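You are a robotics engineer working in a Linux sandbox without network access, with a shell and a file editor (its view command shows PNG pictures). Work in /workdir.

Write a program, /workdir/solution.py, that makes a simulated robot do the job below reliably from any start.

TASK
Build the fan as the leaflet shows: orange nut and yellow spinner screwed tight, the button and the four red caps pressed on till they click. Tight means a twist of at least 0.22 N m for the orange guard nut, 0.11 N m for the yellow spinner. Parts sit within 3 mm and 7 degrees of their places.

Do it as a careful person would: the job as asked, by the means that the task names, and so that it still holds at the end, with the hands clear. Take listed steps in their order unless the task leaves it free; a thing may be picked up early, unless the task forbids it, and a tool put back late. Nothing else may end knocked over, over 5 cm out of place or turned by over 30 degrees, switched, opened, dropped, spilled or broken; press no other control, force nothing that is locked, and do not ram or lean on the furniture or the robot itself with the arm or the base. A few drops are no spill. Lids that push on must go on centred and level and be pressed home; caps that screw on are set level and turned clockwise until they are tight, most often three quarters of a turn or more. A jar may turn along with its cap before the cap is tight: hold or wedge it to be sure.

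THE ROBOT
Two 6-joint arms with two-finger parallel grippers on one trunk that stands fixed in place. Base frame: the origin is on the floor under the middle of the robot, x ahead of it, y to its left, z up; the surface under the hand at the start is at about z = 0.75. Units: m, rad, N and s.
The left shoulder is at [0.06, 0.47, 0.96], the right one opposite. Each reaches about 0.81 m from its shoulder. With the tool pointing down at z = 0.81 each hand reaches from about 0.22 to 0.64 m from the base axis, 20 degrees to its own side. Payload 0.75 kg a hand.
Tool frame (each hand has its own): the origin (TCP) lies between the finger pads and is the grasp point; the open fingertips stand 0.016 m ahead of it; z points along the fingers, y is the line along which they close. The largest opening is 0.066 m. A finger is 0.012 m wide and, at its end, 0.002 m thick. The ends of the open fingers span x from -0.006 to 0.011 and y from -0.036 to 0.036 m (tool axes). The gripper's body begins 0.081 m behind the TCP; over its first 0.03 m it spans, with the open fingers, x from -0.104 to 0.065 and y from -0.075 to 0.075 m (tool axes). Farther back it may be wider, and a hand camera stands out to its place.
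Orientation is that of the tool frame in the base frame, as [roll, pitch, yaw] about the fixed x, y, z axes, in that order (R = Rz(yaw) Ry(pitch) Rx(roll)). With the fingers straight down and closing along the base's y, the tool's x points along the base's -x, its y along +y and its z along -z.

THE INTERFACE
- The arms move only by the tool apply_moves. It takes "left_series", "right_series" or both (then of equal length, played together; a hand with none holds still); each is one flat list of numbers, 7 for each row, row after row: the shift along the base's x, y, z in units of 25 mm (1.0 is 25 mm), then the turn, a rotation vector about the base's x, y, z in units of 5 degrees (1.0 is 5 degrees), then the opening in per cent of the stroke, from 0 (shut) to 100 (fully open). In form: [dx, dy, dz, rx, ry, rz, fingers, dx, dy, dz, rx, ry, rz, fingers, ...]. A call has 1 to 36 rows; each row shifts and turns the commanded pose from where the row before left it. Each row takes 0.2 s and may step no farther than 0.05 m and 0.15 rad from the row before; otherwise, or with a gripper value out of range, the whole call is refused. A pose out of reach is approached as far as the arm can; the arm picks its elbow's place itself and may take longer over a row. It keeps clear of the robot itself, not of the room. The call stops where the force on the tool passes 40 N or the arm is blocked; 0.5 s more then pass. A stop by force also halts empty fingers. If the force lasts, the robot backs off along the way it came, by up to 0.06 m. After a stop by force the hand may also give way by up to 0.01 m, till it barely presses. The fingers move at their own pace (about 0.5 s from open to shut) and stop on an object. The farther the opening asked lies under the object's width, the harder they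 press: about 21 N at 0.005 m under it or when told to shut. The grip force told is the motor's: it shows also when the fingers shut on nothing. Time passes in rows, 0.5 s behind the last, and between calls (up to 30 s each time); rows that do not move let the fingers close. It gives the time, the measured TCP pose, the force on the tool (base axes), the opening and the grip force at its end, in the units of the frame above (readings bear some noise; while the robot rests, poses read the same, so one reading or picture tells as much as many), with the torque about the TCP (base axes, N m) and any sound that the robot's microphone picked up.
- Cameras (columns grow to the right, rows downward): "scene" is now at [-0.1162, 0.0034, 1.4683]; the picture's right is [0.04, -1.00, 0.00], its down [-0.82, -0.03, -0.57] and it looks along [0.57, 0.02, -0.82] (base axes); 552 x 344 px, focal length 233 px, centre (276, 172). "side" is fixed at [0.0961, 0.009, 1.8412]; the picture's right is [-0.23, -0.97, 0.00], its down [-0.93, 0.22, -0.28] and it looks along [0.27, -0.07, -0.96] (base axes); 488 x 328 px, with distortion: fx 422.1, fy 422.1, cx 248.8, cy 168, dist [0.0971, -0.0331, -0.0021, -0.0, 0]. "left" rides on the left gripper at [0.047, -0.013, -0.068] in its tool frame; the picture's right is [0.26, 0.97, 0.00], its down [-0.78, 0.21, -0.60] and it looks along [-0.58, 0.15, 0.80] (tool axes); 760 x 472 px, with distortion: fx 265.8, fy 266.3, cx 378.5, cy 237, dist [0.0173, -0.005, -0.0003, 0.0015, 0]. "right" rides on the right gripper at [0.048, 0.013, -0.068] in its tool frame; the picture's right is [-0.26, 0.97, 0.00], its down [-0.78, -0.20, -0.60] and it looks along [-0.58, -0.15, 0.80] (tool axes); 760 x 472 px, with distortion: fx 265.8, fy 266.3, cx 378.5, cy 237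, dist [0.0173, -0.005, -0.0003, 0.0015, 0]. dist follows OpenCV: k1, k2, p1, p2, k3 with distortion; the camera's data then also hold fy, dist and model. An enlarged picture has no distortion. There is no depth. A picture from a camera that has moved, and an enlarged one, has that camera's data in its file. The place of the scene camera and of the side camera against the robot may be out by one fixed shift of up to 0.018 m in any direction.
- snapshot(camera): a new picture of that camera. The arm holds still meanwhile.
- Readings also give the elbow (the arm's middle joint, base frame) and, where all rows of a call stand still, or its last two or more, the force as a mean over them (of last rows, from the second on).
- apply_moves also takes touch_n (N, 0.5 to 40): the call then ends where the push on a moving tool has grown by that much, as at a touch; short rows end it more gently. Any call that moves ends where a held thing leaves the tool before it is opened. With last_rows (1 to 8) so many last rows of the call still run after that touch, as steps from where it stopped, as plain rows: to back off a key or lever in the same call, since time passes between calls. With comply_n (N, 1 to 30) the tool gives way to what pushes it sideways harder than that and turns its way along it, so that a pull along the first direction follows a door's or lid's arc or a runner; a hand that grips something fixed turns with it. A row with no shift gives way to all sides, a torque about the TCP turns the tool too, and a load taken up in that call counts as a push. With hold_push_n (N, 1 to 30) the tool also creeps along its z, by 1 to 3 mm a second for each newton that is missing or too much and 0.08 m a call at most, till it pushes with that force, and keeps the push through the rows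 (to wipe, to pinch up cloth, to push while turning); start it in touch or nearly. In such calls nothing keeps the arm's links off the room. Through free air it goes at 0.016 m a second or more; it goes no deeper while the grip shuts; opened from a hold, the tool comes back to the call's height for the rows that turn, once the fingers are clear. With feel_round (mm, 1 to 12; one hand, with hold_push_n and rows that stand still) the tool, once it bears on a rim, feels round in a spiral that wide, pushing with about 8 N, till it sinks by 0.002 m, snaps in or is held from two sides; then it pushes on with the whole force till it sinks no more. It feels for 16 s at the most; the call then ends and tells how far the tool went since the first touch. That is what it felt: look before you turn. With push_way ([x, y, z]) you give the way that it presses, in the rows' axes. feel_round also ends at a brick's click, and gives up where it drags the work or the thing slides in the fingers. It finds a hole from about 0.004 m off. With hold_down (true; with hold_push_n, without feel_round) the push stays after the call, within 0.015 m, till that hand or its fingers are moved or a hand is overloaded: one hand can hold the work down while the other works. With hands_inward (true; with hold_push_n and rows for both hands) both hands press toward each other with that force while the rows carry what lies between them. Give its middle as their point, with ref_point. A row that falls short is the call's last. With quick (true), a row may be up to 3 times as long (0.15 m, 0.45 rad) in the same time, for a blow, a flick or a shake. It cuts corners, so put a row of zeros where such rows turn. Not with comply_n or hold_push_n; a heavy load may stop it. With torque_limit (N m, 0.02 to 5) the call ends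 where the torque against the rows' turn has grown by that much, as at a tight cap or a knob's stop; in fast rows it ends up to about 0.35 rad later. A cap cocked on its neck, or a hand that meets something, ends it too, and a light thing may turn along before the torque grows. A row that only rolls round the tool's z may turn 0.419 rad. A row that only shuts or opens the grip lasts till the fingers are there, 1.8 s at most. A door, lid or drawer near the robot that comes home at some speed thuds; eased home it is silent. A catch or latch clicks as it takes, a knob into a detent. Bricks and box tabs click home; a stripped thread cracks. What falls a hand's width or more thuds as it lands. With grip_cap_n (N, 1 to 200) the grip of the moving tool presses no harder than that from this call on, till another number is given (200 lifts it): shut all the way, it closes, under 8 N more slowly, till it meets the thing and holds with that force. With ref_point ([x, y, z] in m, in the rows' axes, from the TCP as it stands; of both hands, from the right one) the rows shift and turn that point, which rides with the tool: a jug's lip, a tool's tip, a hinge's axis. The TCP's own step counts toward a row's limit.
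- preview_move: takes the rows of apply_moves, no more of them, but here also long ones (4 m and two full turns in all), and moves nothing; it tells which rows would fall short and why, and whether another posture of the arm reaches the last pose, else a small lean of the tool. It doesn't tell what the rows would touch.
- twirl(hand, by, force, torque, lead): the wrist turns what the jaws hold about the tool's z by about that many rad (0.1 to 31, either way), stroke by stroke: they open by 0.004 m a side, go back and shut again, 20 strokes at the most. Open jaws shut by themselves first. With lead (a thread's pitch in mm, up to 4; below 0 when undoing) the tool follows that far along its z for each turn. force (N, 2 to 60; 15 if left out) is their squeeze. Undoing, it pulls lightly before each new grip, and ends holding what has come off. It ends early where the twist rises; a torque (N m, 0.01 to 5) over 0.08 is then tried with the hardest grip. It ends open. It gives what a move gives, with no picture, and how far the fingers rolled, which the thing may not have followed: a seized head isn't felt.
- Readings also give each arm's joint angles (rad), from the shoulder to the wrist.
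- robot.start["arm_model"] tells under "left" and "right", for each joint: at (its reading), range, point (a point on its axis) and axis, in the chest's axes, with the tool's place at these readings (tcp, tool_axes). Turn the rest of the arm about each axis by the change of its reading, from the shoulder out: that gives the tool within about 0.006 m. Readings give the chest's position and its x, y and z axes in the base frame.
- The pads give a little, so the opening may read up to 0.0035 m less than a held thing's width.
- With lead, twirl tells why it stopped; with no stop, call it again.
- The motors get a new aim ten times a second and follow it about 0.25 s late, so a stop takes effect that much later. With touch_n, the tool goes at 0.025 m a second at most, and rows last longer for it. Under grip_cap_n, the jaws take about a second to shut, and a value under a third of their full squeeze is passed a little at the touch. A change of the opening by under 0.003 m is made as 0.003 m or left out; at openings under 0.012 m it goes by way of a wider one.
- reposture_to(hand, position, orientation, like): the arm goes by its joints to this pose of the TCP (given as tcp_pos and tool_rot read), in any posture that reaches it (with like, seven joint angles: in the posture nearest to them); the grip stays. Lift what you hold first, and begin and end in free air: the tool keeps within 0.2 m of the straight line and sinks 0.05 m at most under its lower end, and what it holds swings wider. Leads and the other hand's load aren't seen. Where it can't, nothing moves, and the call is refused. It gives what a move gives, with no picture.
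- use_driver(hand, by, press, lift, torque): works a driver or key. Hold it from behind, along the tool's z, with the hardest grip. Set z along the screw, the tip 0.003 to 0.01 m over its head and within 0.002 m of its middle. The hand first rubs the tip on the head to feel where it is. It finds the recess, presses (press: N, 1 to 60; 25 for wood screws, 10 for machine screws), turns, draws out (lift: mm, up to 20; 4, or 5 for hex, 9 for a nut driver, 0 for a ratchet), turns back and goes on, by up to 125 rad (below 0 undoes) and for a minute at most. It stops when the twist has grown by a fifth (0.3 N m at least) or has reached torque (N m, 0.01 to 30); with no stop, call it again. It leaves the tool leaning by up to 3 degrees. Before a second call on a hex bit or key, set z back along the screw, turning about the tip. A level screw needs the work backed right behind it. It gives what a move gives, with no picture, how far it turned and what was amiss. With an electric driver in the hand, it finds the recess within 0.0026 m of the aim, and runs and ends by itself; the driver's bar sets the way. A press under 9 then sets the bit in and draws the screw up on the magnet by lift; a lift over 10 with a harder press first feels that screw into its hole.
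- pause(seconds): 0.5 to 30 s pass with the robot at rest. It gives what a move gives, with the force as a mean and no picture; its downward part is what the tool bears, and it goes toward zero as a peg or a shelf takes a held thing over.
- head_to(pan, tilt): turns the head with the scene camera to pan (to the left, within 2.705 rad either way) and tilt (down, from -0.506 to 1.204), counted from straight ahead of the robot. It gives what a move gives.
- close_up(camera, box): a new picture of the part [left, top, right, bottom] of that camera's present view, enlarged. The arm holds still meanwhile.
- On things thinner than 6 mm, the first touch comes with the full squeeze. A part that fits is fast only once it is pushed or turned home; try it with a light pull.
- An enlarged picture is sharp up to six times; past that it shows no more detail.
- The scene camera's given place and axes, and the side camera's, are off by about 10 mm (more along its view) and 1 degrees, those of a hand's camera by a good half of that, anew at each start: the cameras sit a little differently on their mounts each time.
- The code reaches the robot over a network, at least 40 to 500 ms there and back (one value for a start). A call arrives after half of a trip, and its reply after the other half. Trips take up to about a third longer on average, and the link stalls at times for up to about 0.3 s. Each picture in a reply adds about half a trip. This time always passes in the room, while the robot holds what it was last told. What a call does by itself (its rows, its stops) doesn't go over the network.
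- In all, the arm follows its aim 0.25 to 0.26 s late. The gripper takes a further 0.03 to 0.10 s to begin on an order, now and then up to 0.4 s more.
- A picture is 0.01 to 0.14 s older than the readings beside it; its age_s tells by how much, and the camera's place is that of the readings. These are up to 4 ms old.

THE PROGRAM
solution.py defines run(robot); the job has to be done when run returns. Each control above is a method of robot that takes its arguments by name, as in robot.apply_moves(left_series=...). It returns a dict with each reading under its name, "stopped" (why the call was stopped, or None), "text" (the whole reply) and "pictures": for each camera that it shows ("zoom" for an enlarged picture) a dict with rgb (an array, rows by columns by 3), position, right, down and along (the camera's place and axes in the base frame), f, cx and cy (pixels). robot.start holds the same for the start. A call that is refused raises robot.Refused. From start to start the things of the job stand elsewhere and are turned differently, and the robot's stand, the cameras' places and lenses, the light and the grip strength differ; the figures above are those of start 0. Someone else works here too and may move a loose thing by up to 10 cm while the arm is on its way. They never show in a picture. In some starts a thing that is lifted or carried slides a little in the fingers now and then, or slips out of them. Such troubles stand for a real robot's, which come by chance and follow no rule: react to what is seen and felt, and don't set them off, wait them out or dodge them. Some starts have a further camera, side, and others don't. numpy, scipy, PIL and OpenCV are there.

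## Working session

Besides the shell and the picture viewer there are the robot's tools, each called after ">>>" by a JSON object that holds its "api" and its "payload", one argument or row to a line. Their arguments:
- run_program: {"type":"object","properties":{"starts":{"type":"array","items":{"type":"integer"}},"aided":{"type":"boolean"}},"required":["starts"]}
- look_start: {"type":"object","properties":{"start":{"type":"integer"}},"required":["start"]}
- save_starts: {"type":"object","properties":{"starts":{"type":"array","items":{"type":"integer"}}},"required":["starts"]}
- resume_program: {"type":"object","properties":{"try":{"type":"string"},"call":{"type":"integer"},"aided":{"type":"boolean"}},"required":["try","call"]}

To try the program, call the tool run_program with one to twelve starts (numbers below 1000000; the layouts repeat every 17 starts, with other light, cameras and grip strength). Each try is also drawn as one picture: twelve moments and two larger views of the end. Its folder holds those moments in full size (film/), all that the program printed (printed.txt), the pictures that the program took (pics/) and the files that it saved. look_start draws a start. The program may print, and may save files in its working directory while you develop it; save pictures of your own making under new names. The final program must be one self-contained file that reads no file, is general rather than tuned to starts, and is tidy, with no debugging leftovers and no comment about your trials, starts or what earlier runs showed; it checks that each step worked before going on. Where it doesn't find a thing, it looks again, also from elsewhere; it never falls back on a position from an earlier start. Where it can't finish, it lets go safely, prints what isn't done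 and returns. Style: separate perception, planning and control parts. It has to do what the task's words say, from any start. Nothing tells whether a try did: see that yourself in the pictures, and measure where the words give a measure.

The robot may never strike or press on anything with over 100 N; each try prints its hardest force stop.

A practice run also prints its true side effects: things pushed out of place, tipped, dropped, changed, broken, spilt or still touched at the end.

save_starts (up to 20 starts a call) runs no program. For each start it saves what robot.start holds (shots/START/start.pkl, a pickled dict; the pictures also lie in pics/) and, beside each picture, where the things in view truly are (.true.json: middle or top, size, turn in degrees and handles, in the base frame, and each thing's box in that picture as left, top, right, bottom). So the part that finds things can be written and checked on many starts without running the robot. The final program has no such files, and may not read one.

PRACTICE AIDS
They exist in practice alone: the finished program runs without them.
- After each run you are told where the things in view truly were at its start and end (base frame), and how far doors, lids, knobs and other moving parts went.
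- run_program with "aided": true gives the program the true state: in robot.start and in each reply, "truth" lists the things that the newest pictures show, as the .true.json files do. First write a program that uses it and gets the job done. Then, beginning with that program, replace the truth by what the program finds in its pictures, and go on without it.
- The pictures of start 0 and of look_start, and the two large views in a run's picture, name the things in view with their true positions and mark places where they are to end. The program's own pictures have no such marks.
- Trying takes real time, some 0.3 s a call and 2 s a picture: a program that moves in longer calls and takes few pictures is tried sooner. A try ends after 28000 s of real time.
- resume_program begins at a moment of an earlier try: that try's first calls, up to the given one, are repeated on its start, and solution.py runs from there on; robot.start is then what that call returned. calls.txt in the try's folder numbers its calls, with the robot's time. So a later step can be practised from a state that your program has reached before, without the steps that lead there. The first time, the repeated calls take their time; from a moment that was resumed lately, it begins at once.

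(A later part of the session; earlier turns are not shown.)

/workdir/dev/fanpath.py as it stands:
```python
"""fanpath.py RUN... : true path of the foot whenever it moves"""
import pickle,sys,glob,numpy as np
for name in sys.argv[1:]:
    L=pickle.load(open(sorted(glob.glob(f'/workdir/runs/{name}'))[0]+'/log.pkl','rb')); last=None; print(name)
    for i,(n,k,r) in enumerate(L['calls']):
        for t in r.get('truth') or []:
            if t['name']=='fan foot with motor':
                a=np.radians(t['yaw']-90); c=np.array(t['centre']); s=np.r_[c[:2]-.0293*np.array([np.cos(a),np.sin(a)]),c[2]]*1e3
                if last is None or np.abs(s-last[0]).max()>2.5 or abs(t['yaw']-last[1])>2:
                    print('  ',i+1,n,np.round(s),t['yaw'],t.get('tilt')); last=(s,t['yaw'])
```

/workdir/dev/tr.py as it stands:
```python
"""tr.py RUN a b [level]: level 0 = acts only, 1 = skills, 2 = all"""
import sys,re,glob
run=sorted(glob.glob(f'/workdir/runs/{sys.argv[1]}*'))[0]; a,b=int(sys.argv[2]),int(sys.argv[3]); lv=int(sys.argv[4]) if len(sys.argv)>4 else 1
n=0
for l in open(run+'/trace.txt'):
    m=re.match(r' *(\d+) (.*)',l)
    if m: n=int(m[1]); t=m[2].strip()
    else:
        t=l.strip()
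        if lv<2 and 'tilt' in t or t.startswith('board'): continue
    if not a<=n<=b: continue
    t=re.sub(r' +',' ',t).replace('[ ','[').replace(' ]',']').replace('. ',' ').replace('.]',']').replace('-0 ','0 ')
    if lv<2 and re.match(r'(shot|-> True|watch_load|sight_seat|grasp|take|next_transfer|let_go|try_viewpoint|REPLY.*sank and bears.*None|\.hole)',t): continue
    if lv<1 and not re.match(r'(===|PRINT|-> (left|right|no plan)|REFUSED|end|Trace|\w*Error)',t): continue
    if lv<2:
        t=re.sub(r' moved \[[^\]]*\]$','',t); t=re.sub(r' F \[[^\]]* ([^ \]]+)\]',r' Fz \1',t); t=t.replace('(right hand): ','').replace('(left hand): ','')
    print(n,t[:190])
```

```bash
cd /workdir; cat src/k_arm.py src/n_job.py
```

```text
# ======================================================================================
# Control: the arms
# ======================================================================================

READING_NOISE = np.repeat([0.07 * MM, 1.2e-3], 3)
JOINT_NOISE = 0.5e-3
ROW_UNITS = np.repeat([25 * MM, 5 * DEG], 3)
ROW_TIME, MOST_ROWS = 0.2, 36


class Setback(Exception):
    """Something did not go as planned; the caller may look again and retry."""


class Link:
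    """Passes calls to the robot, keeps its newest readings and counts the clicks that it hears."""

    def __init__(self, robot):
        self.robot, self.readings, self.clicks = robot, robot.start, 0

    def call(self, name, **arguments):
        try:
            reply = getattr(self.robot, name)(**arguments)
        except self.robot.Refused as refusal:
            raise Setback(f"{name} was refused: {refusal}") from None
        if "left_tcp_pos" in reply:
            self.readings = reply
        self.clicks += any(sound in str(reply.get("heard")) for sound in ("snap", "click"))
        return reply


class Arm:
    """Moves one hand. Poses given to it and by it are true ones: the readings with their errors taken out."""

    def __init__(self, link, side):
        self.link, self.side = link, side
        self.chain = Chain(link.readings, side)
        self.lens = Lens(inverse(self.read_tool()) @ View(link.readings["pictures"][side]).told, self.chain)
        self.fingers = self.opening
        self.lose_aim()

    def reading(self, name):
        return self.link.readings[f"{self.side}_{name}"]

    def read_tool(self):
        return pose(self.reading("tcp_pos"), Rotation.from_euler("xyz", self.reading("tool_rot")).as_matrix())

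    def read_angles(self):
        """The joint readings, made finer by the tool's readings."""
        coarse = self.chain.signs * np.array(self.reading("joint angles"))[Chain.MOVING]
        slope = self.chain.jacobian(coarse) / READING_NOISE[:, None]
        miss = difference(self.read_tool(), self.chain.forward(coarse)) / READING_NOISE
        return coarse + np.linalg.solve(slope.T @ slope + np.eye(6) / JOINT_NOISE ** 2, slope.T @ miss)

    @property
    def angles(self):
        return self.read_angles() + self.chain.errors

    @property
    def tool(self):
        return self.chain.forward(self.angles)

    @property
    def opening(self):
        return self.reading("opening")

    @property
    def twist(self):
        """The torque against a clockwise turn of the hand, with the wrist's friction in it."""
        return -float(self.read_tool()[:3, 2] @ self.reading("torque"))

    def resistance(self, way):
        """The force against a move along a way, with the joints' friction in it."""
        return -float(way @ self.reading("ft_force"))

    @property
    def drift(self):
        """How far the hand will stray outwards on its way down, until the elbow has overcome its friction."""
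        torque = -self.chain.jacobian(self.angles, -self.chain.hand * UP)[:3, 2] @ self.reading("ft_force")
        return np.clip(1.5 - 1.4 * torque, 0, 3.5) * MM * level(self.angles[0])

    def lose_aim(self):
        """Falls back on an estimate of the aimed pose, which the robot has set by itself."""
        self.lead = np.zeros(6)         # how far each joint's aim is ahead to overcome friction
        self.sag = self.chain.sag(self.angles)
        self.aim, self.aim_known = self.chain.forward(self.read_angles() + self.sag), False

    def learn_aim(self):
        """Sets the aimed pose outright, so that it is known exactly."""
        if not self.aim_known:
            with contextlib.suppress(Setback):
                self.link.call("reposture_to", hand=self.side, position=self.aim[:3, 3].tolist(),
                               orientation=Rotation.from_matrix(self.aim[:3, :3]).as_euler("xyz").tolist(),
                               like=list(self.reading("joint angles")))
                self.aim_known = True

    def play(self, steps, **options):
        percent = float(np.clip(100 * self.fingers / FULL_OPENING, 0, 100))
        series = [float(x) for step in steps for x in (*(step / ROW_UNITS), percent)]
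        return self.link.call("apply_moves", **{self.side + "_series": series}, **options)

    def send(self, steps, **options):
        """Plays steps of the aimed pose, one to a row."""
        reply = self.play(steps, **options)
        for step in steps:
            self.aim = nudged(self.aim, step)
        stopped = reply["stopped"] or ("out of reach" if "out of reach" in reply["text"] and np.any(steps) else None)
        if stopped:
            self.chain.failed.append(self.chain.forward(self.chain.solve(self.aim) + self.chain.errors - self.sag))
            self.lose_aim()
            raise Setback(f"the {self.side} arm stopped: {stopped}")

    def push(self, force, seconds=1.6, **options):
        """Goes straight down until the hand bears on something with a force."""
        self.play([np.zeros(6)] * round(seconds / ROW_TIME), hold_push_n=force, push_way=(-UP).tolist(), **options)
        self.lose_aim()

    def feel_in(self, force, radius=4 * MM):
        """Goes down onto a rim, feels round for the way in and then pushes on with a force."""
        self.push(force, 2 * ROW_TIME, feel_round=radius / MM)

    def shift_aim(self, step):
        count = int(np.ceil(max(length(step[:3]) / 0.01, length(step[3:]) / 0.05, 1e-3)))
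        self.send([step / count] * count)

    def take_up(self, change, angles):
        slack = self.chain.slack(angles)
        self.lead = np.clip(self.lead + change, -slack, slack)

    def follow(self, path):
        """Runs through joint angles, one set to a row, leading each joint by its friction."""
        for first in range(0, len(path), MOST_ROWS):
            previous, aims = self.angles, [self.chain.solve(self.aim)]
            self.sag = aims[0] - self.read_angles() - self.lead
            for angles in map(self.chain.confined, path[first:first + MOST_ROWS]):
                self.take_up(4 * (angles - previous), angles)
                self.sag = self.sag + self.chain.sag(angles) - self.chain.sag(previous)
                aims.append(angles - self.chain.errors + self.sag + self.lead)
                previous = angles
            poses = [self.chain.forward(aim) for aim in aims]
            self.send([difference(b, a) for a, b in zip(poses, poses[1:])])

    def move(self, target, speed=0.5):
        self.follow(line(self.chain, self.angles, target, speed))

    def roll_steps(self, angle):
        count = int(np.ceil(abs(angle) / 0.4))
        return [np.r_[0, 0, 0, self.aim[:3, 2] * angle / count]] * count

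    def roll(self, angle):
        """Turns the last joint alone."""
        self.send(self.roll_steps(angle))

    def spin(self, angle, torque):
        """Rolls until the twist has grown by a torque. Tells whether the whole angle was made."""
        if self.play(self.roll_steps(angle), torque_limit=torque)["stopped"]:
            self.lose_aim()
            return False
        self.aim = self.aim @ pose(rotation=rot_z(angle))
        return True

    def nudge(self, step):
        """Shifts the aimed pose by a small step, whatever the hand has reached."""
        before = self.angles
        asked = self.chain.solve(nudged(self.tool, step)) - before
        self.shift_aim(step)
        self.take_up(asked - (self.angles - before), before)

    def miss(self, target, point=np.zeros(3)):
        """How far a point that rides with the tool is from where a target pose would have it."""
        return apply(target, point) - apply(self.tool, point)

    def creep(self, target, point=np.zeros(3), way=-UP, press=10 * MM, onward=False):
        """Steps along a way to a pose, keeping a point that rides with the tool on its line.

        It ends early where the hand bears on something and has fallen behind its aim by press. Gives the distance
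        that is left. Turns are kept small, since they move the point unless all joints follow. If the hand is to go
        onward from there, its drift is allowed for.
        """
        behind, trims = 0.0, 0
        while True:
            tool, miss = self.tool, self.miss(target, point) - onward * self.drift
            here, left = apply(tool, point), miss @ way
            aside, there = miss - left * way, left < 0.8 * MM
            if there and (length(aside) < 1.2 * MM or trims == 3):
                return left
            if behind > np.interp(self.resistance(way), [5.9, 6, 12, 14], [2 * press, press, press, 2 * MM]):
                return left
            forward = 0.0 if there else np.clip(0.6 * left, 1.2 * MM, 4 * MM)
            turn = difference(target, tool)[3:]
            turn = np.clip(turn / 2, -0.35 * DEG, 0.35 * DEG) * (np.abs(turn) > np.array([0.7, 0.7, 0.15]) * DEG)
            turn[:2] *= left > 4 * MM
            self.nudge(np.r_[forward * way + 0.6 * aside - np.cross(turn, here - tool[:3, 3]), turn])
            behind, trims = max(0.0, behind + forward - (apply(self.tool, point) - here) @ way), trims + there

    def approach(self, target, point=np.zeros(3), way=-UP):
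        """Comes to a pose along a way, the last part of it in small steps. Gives the distance that is left."""
        for distance in (36 * MM, 12 * MM):
            if self.miss(target, point) @ way > distance + 6 * MM:
                self.move(shifted(target, -distance * way))
        return self.creep(target, point, way)

    def shuffle(self, axes, reach=6 * MM):
        """Works the aim to and fro along two level axes, so that a part that rests on an edge drops into place."""
        beats = [1, 1, -1, -1, -1, -1, 1, 1]
        self.send([np.r_[axes[:3, k] * beat * reach / 2, 0, 0, 0] for k in (0, 1, 0) for beat in beats])

    def ease(self):
        """Takes the push and the lead off the joints, so that the hand rests where it is."""
        if self.aim_known:
            self.lead = np.zeros(6)
            self.shift_aim(difference(self.chain.forward(self.read_angles() + self.sag), self.aim))
        else:
            self.lose_aim()
            self.learn_aim()

    def open_to(self, opening):
        self.fingers = opening
        self.send([np.zeros(6)] * 2)

    def shut(self):
        self.open_to(0.0)

    def holds(self, kind):
        return -5 * MM < self.opening - GRIPS[kind].width < 3 * MM and self.opening > 1 * MM

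# ======================================================================================
# Control: the job
# ======================================================================================

MOST_ACTIONS = 70
MOST_SETBACKS = 16
MOST_TUGS = 3


class Job(Hands):
    """Works through the leaflet, and picks up again after setbacks."""

    def __init__(self, robot):
        super().__init__(robot)
        self.station = None         # where the fan is to be built
        self.surveyed = False

    @property
    def undone(self):
        return [self.pending] * bool(self.pending) + (self.world.steps_left if self.world else STEPS)

    def next_transfer(self):
        world, kind = self.world, self.world.steps_left[0].kind
        if not any(part.kind is kind for part in world.loose):
            raise Setback(f"the {kind.name} is nowhere to be seen")
        if self.station is not None and (stands_at(world, self.station) or not world.on_fan(REAR)):
            plan = plan_next(self.chains, world, self.station)
            if plan.part:
                return plan
        self.station = plan_station(self.chains, world) if self.tugs < MOST_TUGS else world.foot.place
        plan = plan_next(self.chains, world, self.station)
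        if not plan.part:
            raise Setback(f"no way is found to fit the {kind.name}")
        return plan

    def secure(self, step):
        """Looks at a part on its seat, and screws or presses it home if it is not there yet."""
        height = self.height_on_seat(step)
        if height is None:
            self.pending = None
            raise Setback(f"the {step.kind.name} is not on its seat")
        if self.fastened > (height > 2.5 * MM):
            self.pending = None
        elif step.twist:
            self.screw_on(step)
        else:
            self.push_on(step)

    def take_stock(self):
        """Finds everything afresh. A part may have dropped onto its seat or onto something, or been jolted off its seat."""
        world, shots = self.world, self.survey()
        step, self.mislaid, self.surveyed = self.mislaid, None, True
        if step and step.kind in missing_kinds(world):
            world.fit(Part(step.kind, lifted(world.seat(step), step.rest)), step)
            return self.expect(step)
        if missing_kinds(world):
            self.seek_strays(shots)
        for step in list(world.fitted)[-1:]:
            if not step.rest and not self.pending:
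                self.expect(step)

    def act(self):
        """Does the next thing that is due."""
        if self.load:
            return self.put_back()
        if not self.surveyed:
            self.take_stock()
        if self.pending:
            return self.secure(self.pending)
        for part in self.world.loose:
            if part.kind in SMALL and tilt_of(part.place) > 6 * DEG and not part.inspected:
                return self.inspect(part)
        plan = self.next_transfer()
        if plan.part in self.world.fan:
            self.drag(plan)
        elif self.take(plan):
            if plan.step:
                self.bring_home(plan.step)
            else:
                self.set_down(plan.spot, plan.hold)

    def put_back(self):
        """Leaves the part in the hand on the board, or on whatever is under it if there is no way to the board."""
        load = self.load
        self.surveyed = False
        plan = plan_unloading(load.arm.chain, self.world, load.plan)
        try:
            if plan.part:
                self.set_down(plan.spot, plan.hold)
        finally:
            if self.load:
                load.arm.push(2, MOST_ROWS * ROW_TIME)
                self.let_go(load.arm, FULL_OPENING)

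    def recover(self):
        """Frees the hands from whatever they were at."""
        self.surveyed = False
        if self.load and not self.load.arm.holds(self.load.kind):
            self.mislaid, self.load = self.load.plan.step, None
        obstacles = Obstacles(self.world)
        for arm in self.arms.values():
            with contextlib.suppress(Setback):
                if self.load and arm is self.load.arm:
                    arm.ease()
                    self.lift_clear()
                elif obstacles.room(arm.chain, arm.tool, arm.opening) < 10 * MM:
                    self.let_go(arm, min(FULL_OPENING, arm.opening + 8 * MM))

    def work(self):
        setbacks = 0
        for _ in range(MOST_ACTIONS):
            if not self.undone or setbacks > MOST_SETBACKS:
                break
            try:
                self.act()
            except Setback as setback:
                print(f"Setback: {setback}.")
                setbacks += 1
                self.recover()

    def finish(self):
        """Leaves nothing in the hands and takes them clear of the work."""
        with contextlib.suppress(Setback):
            if self.load:
                self.put_back()
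        self.recover()
        for arm in self.arms.values():
            with contextlib.suppress(Setback):
                self.park(arm)


def run(robot):
    job = Job(robot)
    try:
        job.begin()
        job.work()
        job.finish()
    except Setback as setback:
        print(f"Stopped: {setback}.")
    if job.undone:
        print("Not done: " + ", ".join(step.kind.name for step in job.undone) + ".")
    else:
        print("The fan is built.")
```

```bash
cd /workdir; cat dev/creep.py; python dev/creep.py '069_*'; python dev/creep.py '068_*'; python dev/fanpath.py 069_start61
```

```text
"""creep.py RUN... : how far the fan moves in each screwing"""
import pickle,sys,glob,re,numpy as np
for d in [d for n in sys.argv[1:] for d in sorted(glob.glob(f'/workdir/runs/{n}'))]:
    L=pickle.load(open(d+'/log.pkl','rb')); pos={}; 
    for i,(n,k,r) in enumerate(L['calls']):
        for t in r.get('truth') or []:
            if t['name']=='fan foot with motor':
                a=np.radians(t['yaw']-90); c=np.array(t['centre']); pos[i+1]=np.r_[(c[:2]-.0293*np.array([np.cos(a),np.sin(a)]))*1e3,t['yaw'],t.get('tilt') or 0]
    T=open(d+'/trace.txt').read().split('\n'); acts=[int(l.split()[0]) for l in T if '=== act' in l]+[len(L['calls'])]
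    at=lambda c:pos[max(k for k in pos if k<=c)]
    if not L['states']: continue
    edge=L['states'][0]['world']['board'][0,3]*1e3-155
    out=[]
    for l in T:
        if ' screw_on ' in l:
            c=int(l.split()[0]); e=min(a for a in acts if a>c); m=at(e)-at(c); side=[x for x in T if 'centre_over' in x and int(x.split()[0])>=c][0].split()[2][0]
            out.append('%s %s x-edge %3.0f y %4.0f move %4.0f %4.0f %4.0f t%d'%(l.split()[-1][:3],side,at(c)[0]-edge,at(c)[1],*m[:3],max(pos[k][3] for k in pos if c<=k<=e)))
    print(d[-11:],' | '.join(out),'| end x-edge %.0f'%(at(9999)[0]-edge))
069_start59 nut r x-edge  91 y  -93 move  -11   -5  -12 t1 | spi r x-edge  82 y  -98 move   -1   -1    0 t1 | end x-edge 82
069_start60 nut r x-edge  58 y  -93 move   -2    2  -36 t1 | spi r x-edge  57 y  -91 move   -3    0   -2 t1 | end x-edge 54
069_start61 nut r x-edge  52 y  -66 move  -22   -3  -50 t2 | spi r x-edge  29 y  -68 move  -49  -15  -12 t13 | end x-edge -20
069_start62 nut r x-edge  73 y  -83 move   -0   -5   -8 t0 | spi r x-edge  73 y  -88 move    2   -1    0 t1 | end x-edge 74
069_start63 nut l x-edge  79 y  100 move    2   10  -50 t1 | spi l x-edge  81 y  110 move   -3    3  -10 t1 | end x-edge 79
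069_start64 nut r x-edge  61 y  -30 move   -8   -0  -14 t1 | nut l x-edge  58 y   40 move   -0    1   -1 t1 | spi l x-edge  55 y   40 move   -2    4   -9 t1 | end x-edge 50
069_start65 nut l x-edge  81 y   92 move    1    4  -29 t3 | spi l x-edge  81 y   96 move   -2    0    1 t0 | end x-edge 75
069_start66 nut r x-edge  77 y  -48 move   -4   -6   -8 t1 | spi r x-edge  82 y  -59 move    2   -7  -18 t1 | end x-edge 85
069_start67 nut r x-edge 110 y  -37 move   -6   -3  -13 t1 | spi r x-edge 106 y  -43 move    1   -7  -10 t1 | end x-edge 107
069_start68 nut r x-edge  76 y  -72 move   -2   -3   -9 t1 | spi r x-edge  75 y  -76 move    1   -1   -2 t1 | end x-edge 78
069_start69 nut l x-edge 100 y   77 move   -2    3   -2 t0 | spi l x-edge  98 y   80 move   -8   -5   -5 t1 | end x-edge 90
069_start70 nut r x-edge  78 y  -64 move   -3   -3  -11 t1 | spi r x-edge  75 y  -66 move    2   -3   -5 t1 | end x-edge 79
068_start47 nut r x-edge  83 y  -26 move  -11   -4  -19 t1 | spi r x-edge  65 y  -34 move  -10   -2   -2 t1 | end x-edge 56
068_start48 nut l x-edge  81 y   85 move   -5    6  -24 t2 | spi l x-edge  76 y   91 move    6    6    0 t1 | end x-edge 82
068_start49 nut r x-edge  58 y  -48 move   -6   -6  -11 t1 | spi r x-edge  55 y  -59 move   -0   -8  -13 t1 | end x-edge 56
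068_start50 nut r x-edge  84 y  -36 move   -4   -0  -26 t2 | spi r x-edge  81 y  -39 move  -11  -10  -15 t4 | end x-edge 72
068_start51 nut r x-edge  59 y  -28 move   -1    0  -10 t1 | spi r x-edge  57 y  -28 move   -4   -7   -6 t1 | end x-edge 53
068_start52 nut l x-edge  74 y   87 move   -2    8   -9 t0 | spi l x-edge  71 y   95 move   -5    3   -5 t0 | end x-edge 67
068_start53 nut r x-edge  91 y  -53 move  -10   -4  -18 t2 | spi r x-edge  82 y  -54 move   -4   -1  -37 t2 | end x-edge 79
068_start54 nut r x-edge  84 y  -51 move   -2    1  -18 t1 | spi r x-edge  82 y  -50 move   -5    2   -4 t1 | end x-edge 77
068_start55 nut l x-edge  72 y   75 move   -1    2   -2 t0 | spi l x-edge  70 y   76 move   -2    2   -6 t0 | end x-edge 68
068_start56 nut r x-edge  78 y -100 move   -6    0  -32 t2 | spi r x-edge  74 y  -97 move   -6   -0  -21 t2 | end x-edge 69
068_start57 nut r x-edge  65 y  -71 move   -7    3  -34 t1 | spi r x-edge  58 y  -68 move    1   -1   -7 t1 | end x-edge 61
068_start58 nut l x-edge 111 y   89 move    8   18  -15 t1 | spi l x-edge 120 y  112 move    0    1   -5 t0 | end x-edge 117
069_start61
   1 reposture_to [535. 111. 835.] -90.0 0
   249 apply_moves [532. 113. 836.] -91.0 1
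   250 apply_moves [532. 113. 842.] -91.0 1
   251 apply_moves [531. 103. 836.] -88.0 0
   252 apply_moves [530.  99. 837.] -86.0 2
   253 apply_moves [512.  78. 837.] -85.0 2
   254 apply_moves [504.  70. 837.] -82.0 2
   255 apply_moves [493.  56. 837.] -80.0 3
   257 apply_moves [465.  22. 839.] -77.0 3
   258 apply_moves [469.  22. 840.] -74.0 3
   259 apply_moves [463.  16. 839.] -71.0 3
   260 apply_moves [455.   2. 842.] -69.0 3
   261 apply_moves [448. -11. 838.] -67.0 3
   262 apply_moves [441. -22. 839.] -65.0 3
   263 apply_moves [431. -30. 838.] -62.0 3
   264 apply_moves [428. -39. 839.] -60.0 4
   265 apply_moves [416. -52. 838.] -58.0 3
   266 apply_moves [406. -66. 838.] -56.0 4
   267 apply_moves [401. -71. 838.] -56.0 3
   269 apply_moves [398. -68. 835.] -56.0 1
   357 apply_moves [392. -67. 835.] -63.0 1
   382 apply_moves [390. -70. 836.] -70.0 1
   398 apply_moves [386. -71. 836.] -72.0 0
   415 apply_moves [380. -73. 836.] -71.0 1
   435 apply_moves [373. -74. 837.] -82.0 1
   436 apply_moves [370. -75. 834.] -82.0 2
   440 apply_moves [375. -79. 834.] -77.0 1
   445 apply_moves [373. -77. 834.] -81.0 2
   468 apply_moves [372. -74. 835.] -83.0 2
   481 apply_moves [372. -73. 835.] -86.0 1
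   484 apply_moves [370. -71. 835.] -89.0 1
   487 apply_moves [368. -69. 835.] -92.0 1
   490 apply_moves [366. -68. 835.] -95.0 1
   493 apply_moves [364. -65. 835.] -98.0 1
   498 apply_moves [365. -63. 835.] -102.0 1
   500 apply_moves [370. -68. 834.] -112.0 2
   605 apply_moves [364. -68. 835.] -120.0 1
   606 apply_moves [359. -69. 833.] -121.0 3
   610 apply_moves [361. -81. 835.] -121.0 1
   611 apply_moves [356. -81. 833.] -121.0 4
   612 apply_moves [361. -82. 834.] -119.0 2
   613 apply_moves [357. -82. 833.] -119.0 4
   627 apply_moves [351. -82. 835.] -131.0 1
   628 apply_moves [345. -83. 834.] -133.0 2
   629 apply_moves [320. -84. 827.] -125.0 13
```

```bash
cd /workdir; cat src/c_shapes.py src/d_world.py
```

```text
# Every part's own frame has its origin in the middle of its underside and z up its axis.
# The foot's origin lies under the shaft, with x towards the toe.
PIN_ANGLES = np.pi / 4 + np.arange(4) * np.pi / 2
PIN_CIRCLE = 99 * MM
WIRES = 32                              # the front guard's radial wires; there is a gap at each lug
PEG = np.array([100, 0, 20]) * MM
PAD = np.array([3.6, 0, 11]) * MM       # the middle between the finger pads, in the tool frame
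TABLE_TOP, BOARD_TOP = 0.750, 0.757
BOARD_HALF = np.array([0.155, 0.4])
WORK_PLACE = np.array([0.5, 0.0, BOARD_TOP])        # the middle of the space ahead that both arms reach


def on_pin_circle(angle):
    return pose(level(angle) * PIN_CIRCLE, rot_z(angle))


def shaft_mesh():
    """The threaded boss and the shaft on top of the motor."""
    return Mesh(lathe([(13.5, 97.3), (13.5, 112.5), (5.9, 112.5), (5.9, 117), (2.95, 117), (2.95, 155), (2, 156),
                       (0, 156)], [CREAM] * 2 + [STEEL] * 5, 24))


def foot_mesh():
    plate = np.array([(125.1, 0), (124.7, 17.9), (119.5, 31.4), (109.3, 41.4), (96.1, 46.4), (40.1, 55.3), (-8, 62.6),
                      (-21.6, 61.2), (-37.2, 55.8), (-51.7, 44.3), (-61.7, 28.2), (-65.2, 12.8), (-65.7, 0),
                      (-65.6, -29.8), (-57.6, -49.5), (-40.5, -62.2), (-22.1, -64.4), (-8.1, -62.2), (40, -54.4),
                      (96, -45.8), (109.2, -41.2), (119.5, -31.3), (124.6, -17.9)])
    inset = plate + 1.5 * unit(np.roll(plate, -1, 0) - np.roll(plate, 1, 0))[:, ::-1] * [-1, 1]
    key = square(14.8, 8)[1::2]
    lofts = [prism([(inset, 2.2), (plate, 5.2), (plate, 18.2), (inset, 20.7)], CREAM),
             lathe([(0, 30), (28, 30), (36.1, 42), (36.1, 93), (34.1, 95), (0, 95)], CREAM),
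             prism([(key, 95), (key, 97.3)], DARK),
             *shaft_mesh().lofts,
             lathe([(2.9, 20), (2.9, 29.3), (2.3, 29.9), (0, 29.9)], DARK, 16, pose(PEG * [1, 1, 0]))]
    bracket = np.vstack([circle(15.7, 16)[:9], [(-19, -43), (19, -43)]])
    for angle in (0, np.pi):
        place = pose(63 * MM * UP, rot_z(angle) @ rot([np.pi / 2, 0, 0]))
        lofts.append(prism([(bracket, 37.5), (bracket, 43.6)], CREAM, place))
        lofts.append(lathe([(8.75, 43.6), (8.75, 49.4), (7.2, 50.9), (0, 50.9)], GREEN, 24, place))
    return Mesh(*lofts)


def rear_guard_mesh():
    hole, hub = square(15.55, 48), circle(37.05, 48)
    lug = np.vstack([np.roll(circle(8.9, 24), 6, 0)[:13], [(-13, 8.9), (-13, -8.9)]])
    lofts = [lathe(ring(82.95, 88, 33.8, 42.1), GREEN, 96),
             loft([(hole, 0), (hub, 0), (hub, 3.1), (hole, 3.1), (hole, 0)], GREEN)]
    for angle in PIN_ANGLES:
        lofts.append(prism([(lug, 37.4), (lug, 42)], GREEN, on_pin_circle(angle)))
        lofts.append(lathe([(2.95, 42), (2.95, 54.2), (2.35, 54.8), (0, 54.8)], GREEN, 16, on_pin_circle(angle)))
    return Mesh(*lofts)


def front_guard_mesh():
    bridge = np.array([(-14, -6.1), (-6, -6.1), (-6, 6.1), (-14, 6.1)])
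    lofts = [lathe(ring(83.05, 88, 0, 6), GREEN, 96),
             lathe([(0, 41), (20, 41), (20, 53.5), (18, 55.8), (13.1, 55.8), (0, 56)], [GREEN] * 4 + [CREAM])]
    for angle in PIN_ANGLES:
        lofts.append(lathe(ring(3.65, 9, 0, 3.9), GREEN, 24, on_pin_circle(angle)))
        lofts.append(prism([(bridge, 0), (bridge, 3.9)], GREEN, on_pin_circle(angle)))
    return Mesh(*lofts)


def propeller_mesh():
    blade = np.array([(13.4, -5.3, 5.7), (39.9, -17.9, 4.1), (47.5, -20.6, 3.9), (55, -20.7, 4), (62.3, -16.9, 4.7),
                      (68.2, -8.3, 6), (71.3, 4.5, 7.8), (70.4, 18.4, 9.8), (63.9, 32.9, 12.1), (54.4, 42.1, 14.2),
                      (46.4, 44.8, 15.4), (39, 42, 16.6), (27.5, 21.3, 15.7), (21.1, 13.4, 15), (11.3, 4.8, 14.4)])
    sections = [(blade[:, :2], blade[:, 2] - 0.6), (blade[:, :2], blade[:, 2])]
    return Mesh(lathe(ring(3.35, 16.1, 0, 28), BLUE),
                *(prism(sections, BLUE, pose(rotation=rot_z(k * np.pi / 2))) for k in range(4)))


def knob_mesh(radius, shoulder, crown, height, paint):
    """A round cap with a bevelled top and a blind hole underneath; the crown is (radius, height)."""
    return Mesh(lathe([(0, 1), (3.3, 1), (3.3, 0), (radius, 0), (radius, shoulder), crown, (0, height)],
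                      [HIDDEN] * 2 + [paint] * 4))


def finger_mesh(opening):
    """Both fingers in the tool frame. Only their slim ends are modelled closely enough to be fitted."""
    sections = [(-70, -24, 26, 9, 52), (-38, -21, 24, 5, 46), (-24, -16, 16.4, 3.9, 19.7), (16, -1.4, 8.6, -0.1, 1.6)]
    lofts = []
    for side in (1, -1):
        outlines = [((np.array([(x1, y0), (x1, y1), (x0, y1), (x0, y0)]) + [0, opening / MM / 2]) * [1, side], z)
                    for z, x0, x1, y0, y1 in sections]
        lofts.append(prism([(outline[::side], z) for outline, z in outlines], [HIDDEN] * 3 + [FINGER] * 2))
    return Mesh(*lofts)


def cloud_of(*meshes, spacing=4 * MM):
    """Points spread over the surfaces of meshes."""
    points = []
    for quad in (mesh.points[face] for mesh in meshes for face in mesh.faces):
        sides = np.linalg.norm(quad - np.roll(quad, 1, 0), axis=1)
        u, v = (np.linspace(0, 1, int(span / spacing) + 2)[:, None] for span in (sides[1::2].max(), sides[::2].max()))
        near, far = quad[0] + u * (quad[1] - quad[0]), quad[3] + u * (quad[2] - quad[3])
        points.append((near + v[:, None] * (far - near)).reshape(-1, 3))
    points = np.vstack(points)
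    return points[np.unique(np.floor(points / spacing), axis=0, return_index=True)[1]]


class Kind:
    """One kind of part. The cage is the profile of a guard's wires, which are too thin to be fitted."""

    def __init__(self, name, mesh, paint, period=0.0, cage=None):
        self.name, self.mesh, self.paint, self.cage = name, mesh, paint, cage
        self.period = period        # the turn about its axis after which it looks the same; 0 for round parts
        self.radius = np.linalg.norm(mesh.points[:, :2], axis=1).max()
        self.height = mesh.points[:, 2].max()

    def cloud(self):
        return cloud_of(self.mesh, *([Mesh(lathe(self.cage, HIDDEN))] if self.cage else []))


FOOT = Kind("foot", foot_mesh(), CREAM, 2 * np.pi)
REAR = Kind("rear guard", rear_guard_mesh(), GREEN, np.pi / 2, [(37, 2), (62, 4), (76, 11), (84, 22), (86, 34)])
FRONT = Kind("front guard", front_guard_mesh(), GREEN, np.pi / 2, [(86, 6), (84, 18), (76, 30), (60, 39), (20, 43)])
PROPELLER = Kind("propeller", propeller_mesh(), BLUE, np.pi / 2)
NUT = Kind("nut", Mesh(lathe([(14, 0), (23.85, 0), (23.85, 13.2), (22.5, 14.1), (14, 14.1), (14, 0)],
                             [ORANGE] * 4 + [HIDDEN], 48)), ORANGE)
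SPINNER = Kind("spinner", knob_mesh(13.47, 16.2, (10.75, 19.7), 21, YELLOW), YELLOW)
BUTTON = Kind("button", knob_mesh(10.95, 14.7, (10.2, 16.5), 17, DARK), DARK)
CAP = Kind("cap", knob_mesh(7.98, 15.85, (7.25, 17.45), 18, RED), RED)

GUARDS = Kind("guards", joined((REAR.mesh, pose()), (FRONT.mesh, pose(42.1 * MM * UP))), GREEN, np.pi / 2)
DRUM = Kind("guards without lugs",
            Mesh(lathe([(0, 0), (62, 0), (88, 33.8), (88, 48.1), (20, 60), (20, 98), (0, 98)], HIDDEN, 48)), GREEN)
SMALL = (NUT, SPINNER, BUTTON, CAP)

# ======================================================================================
# The leaflet's steps, and what is known of the work place
# ======================================================================================


@dataclass(eq=False)
class Step:
    """One part to be fitted. The heights are those of its underside above its home."""
    kind: Kind
    home: np.ndarray        # its pose in the foot's frame
    over: float             # where it is clear of everything below it
    entry: float            # where it meets what it goes on
    rest: float = 0.0       # where it comes to rest unless it is pressed or screwed on
    push: float = 4.0       # the force to set it on with
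    twist: float = 0.0      # the torque to tighten it with, with a margin over what the task asks
    clicks: bool = False


STEPS = [Step(BUTTON, pose(PEG + 2 * MM * UP), 8 * MM, 8 * MM, 3 * MM, 14, clicks=True),
         Step(REAR, pose(95 * MM * UP), 61 * MM, 17.5 * MM),
         Step(NUT, pose(98.1 * MM * UP), 57.9 * MM, 14.4 * MM, 5.4 * MM, twist=0.35),
         Step(PROPELLER, pose(117 * MM * UP), 39 * MM, 39 * MM),
         Step(SPINNER, pose(145 * MM * UP), 11 * MM, 11 * MM, 5.5 * MM, twist=0.2),
         Step(FRONT, pose(137.1 * MM * UP), 30 * MM, 12.7 * MM),
         *(Step(CAP, lifted(on_pin_circle(angle), 141 * MM), 8.8 * MM, 8.8 * MM, 3 * MM, 10, clicks=True)
           for angle in PIN_ANGLES)]


@dataclass(eq=False)
class Part:
    kind: Kind
    place: np.ndarray
    inspected: bool = False     # whether a hand's camera has seen how it rests


@dataclass
class World:
    board: np.ndarray
    foot: Part
    loose: list                                     # the parts that lie about; one in a hand is not among them
    fitted: dict = field(default_factory=dict)      # the part on the fan for each step, in the order of fitting

    @property
    def fan(self):
        return [self.foot, *self.fitted.values()]

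    @property
    def parts(self):
        return self.fan + self.loose

    @property
    def steps_left(self):
        return [step for step in STEPS if step not in self.fitted]

    def on_fan(self, kind):
        return next((part for part in self.fan if part.kind is kind), None)

    def steps_for(self, kind):
        """The steps that a part may be used for: the one whose turn it is, else all that are left of its kind."""
        left = self.steps_left
        return left[:1] if left[0].kind is kind else [step for step in left if step.kind is kind]

    def seat(self, step):
        """A step's home in the base frame. The rear guard has play, so what goes on its pins is reckoned from it."""
        if step.kind in (FRONT, CAP):
            return self.on_fan(REAR).place @ inverse(STEPS[1].home) @ step.home
        return self.foot.place @ step.home

    def cloud(self):
        return np.vstack([apply(part.place, part.kind.cloud) for part in self.parts])

    def forget(self, part):
        self.loose = [other for other in self.loose if other is not part]

    def fit(self, part, step):
        self.forget(part)
        self.fitted[step] = part

    def centre_under_guard(self):
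        """Reckons the foot from the rear guard on it, which shows far better."""
        guard = self.on_fan(REAR)
        place = guard.place
        self.move_fan(place @ inverse(self.seat(STEPS[1])))
        guard.place = place

    def move_fan(self, motion):
        for part in self.fan:
            part.place = squared(motion @ part.place)

    def beyond_board(self, points):
        """How far points lie outside the board's edge; negative on the board."""
        return (np.abs(apply(inverse(self.board), points)[..., :2]) - BOARD_HALF).max(-1)

    def floor(self, points):
        return np.where(self.beyond_board(points) < 0, BOARD_TOP, TABLE_TOP)

    def is_astray(self, part):
        """Whether a loose part rests on another one."""
        leans = part.kind not in SMALL and tilt_of(part.place) > 8 * DEG
        return leans or apply(part.place, part.kind.mesh.points)[:, 2].min() > BOARD_TOP + 5 * MM

    def copy(self):
        return World(self.board, replace(self.foot), [replace(part) for part in self.loose],
                     {step: replace(part) for step, part in self.fitted.items()})

    def without(self, *parts):
        return World(self.board, self.foot, [part for part in self.loose if part not in parts], self.fitted)

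    def with_foot_at(self, place):
        """The world with the fan at another place."""
        world = self.copy()
        world.move_fan(place @ inverse(self.foot.place))
        return replace(world, loose=self.loose)

    def up_to(self, step):
        """The world without a fitted step's part."""
        return World(self.board, self.foot, self.loose, {s: part for s, part in self.fitted.items() if s is not step})

    def before(self, step, foot_place):
        """The world as it will be when a step's turn has come, with the foot at a given place."""
        earlier = STEPS[:STEPS.index(step)]
        loose = [part for part in self.loose if part.kind is step.kind or all(part.kind is not s.kind for s in earlier)]
        return World(self.board, Part(FOOT, foot_place), loose, {s: Part(s.kind, foot_place @ s.home) for s in earlier})
```

```bash
cd /workdir; python dev/tr.py 069_start61 360 640 0 | cut -c1-200 | head -120
```

```text
364 === act 12 cpu 221 wall 1041
507 === act 13 cpu 223 wall 1192
509 === act 14 cpu 223 wall 1196
509 -> left propeller [369.6 341.1 756.8] tilt 0.1 yaw 86.1 err [-3.4 1.1 -0.2] tilt 0 tilt 22 cost 0.7 step 3 (5s)
543 === act 15 cpu 229 wall 1237
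545 === act 16 cpu 229 wall 1240
545 -> right spinner [416.9 -222.6 756.2] tilt 0.1 yaw -14.8 err [-1.1 0.4 -1.3] tilt 0 tilt -22 cost 0.9 step 4
589 === act 17 cpu 232 wall 1305
632 PRINT Setback: the fan is not where it was.
632 === act 18 cpu 234 wall 1368
```

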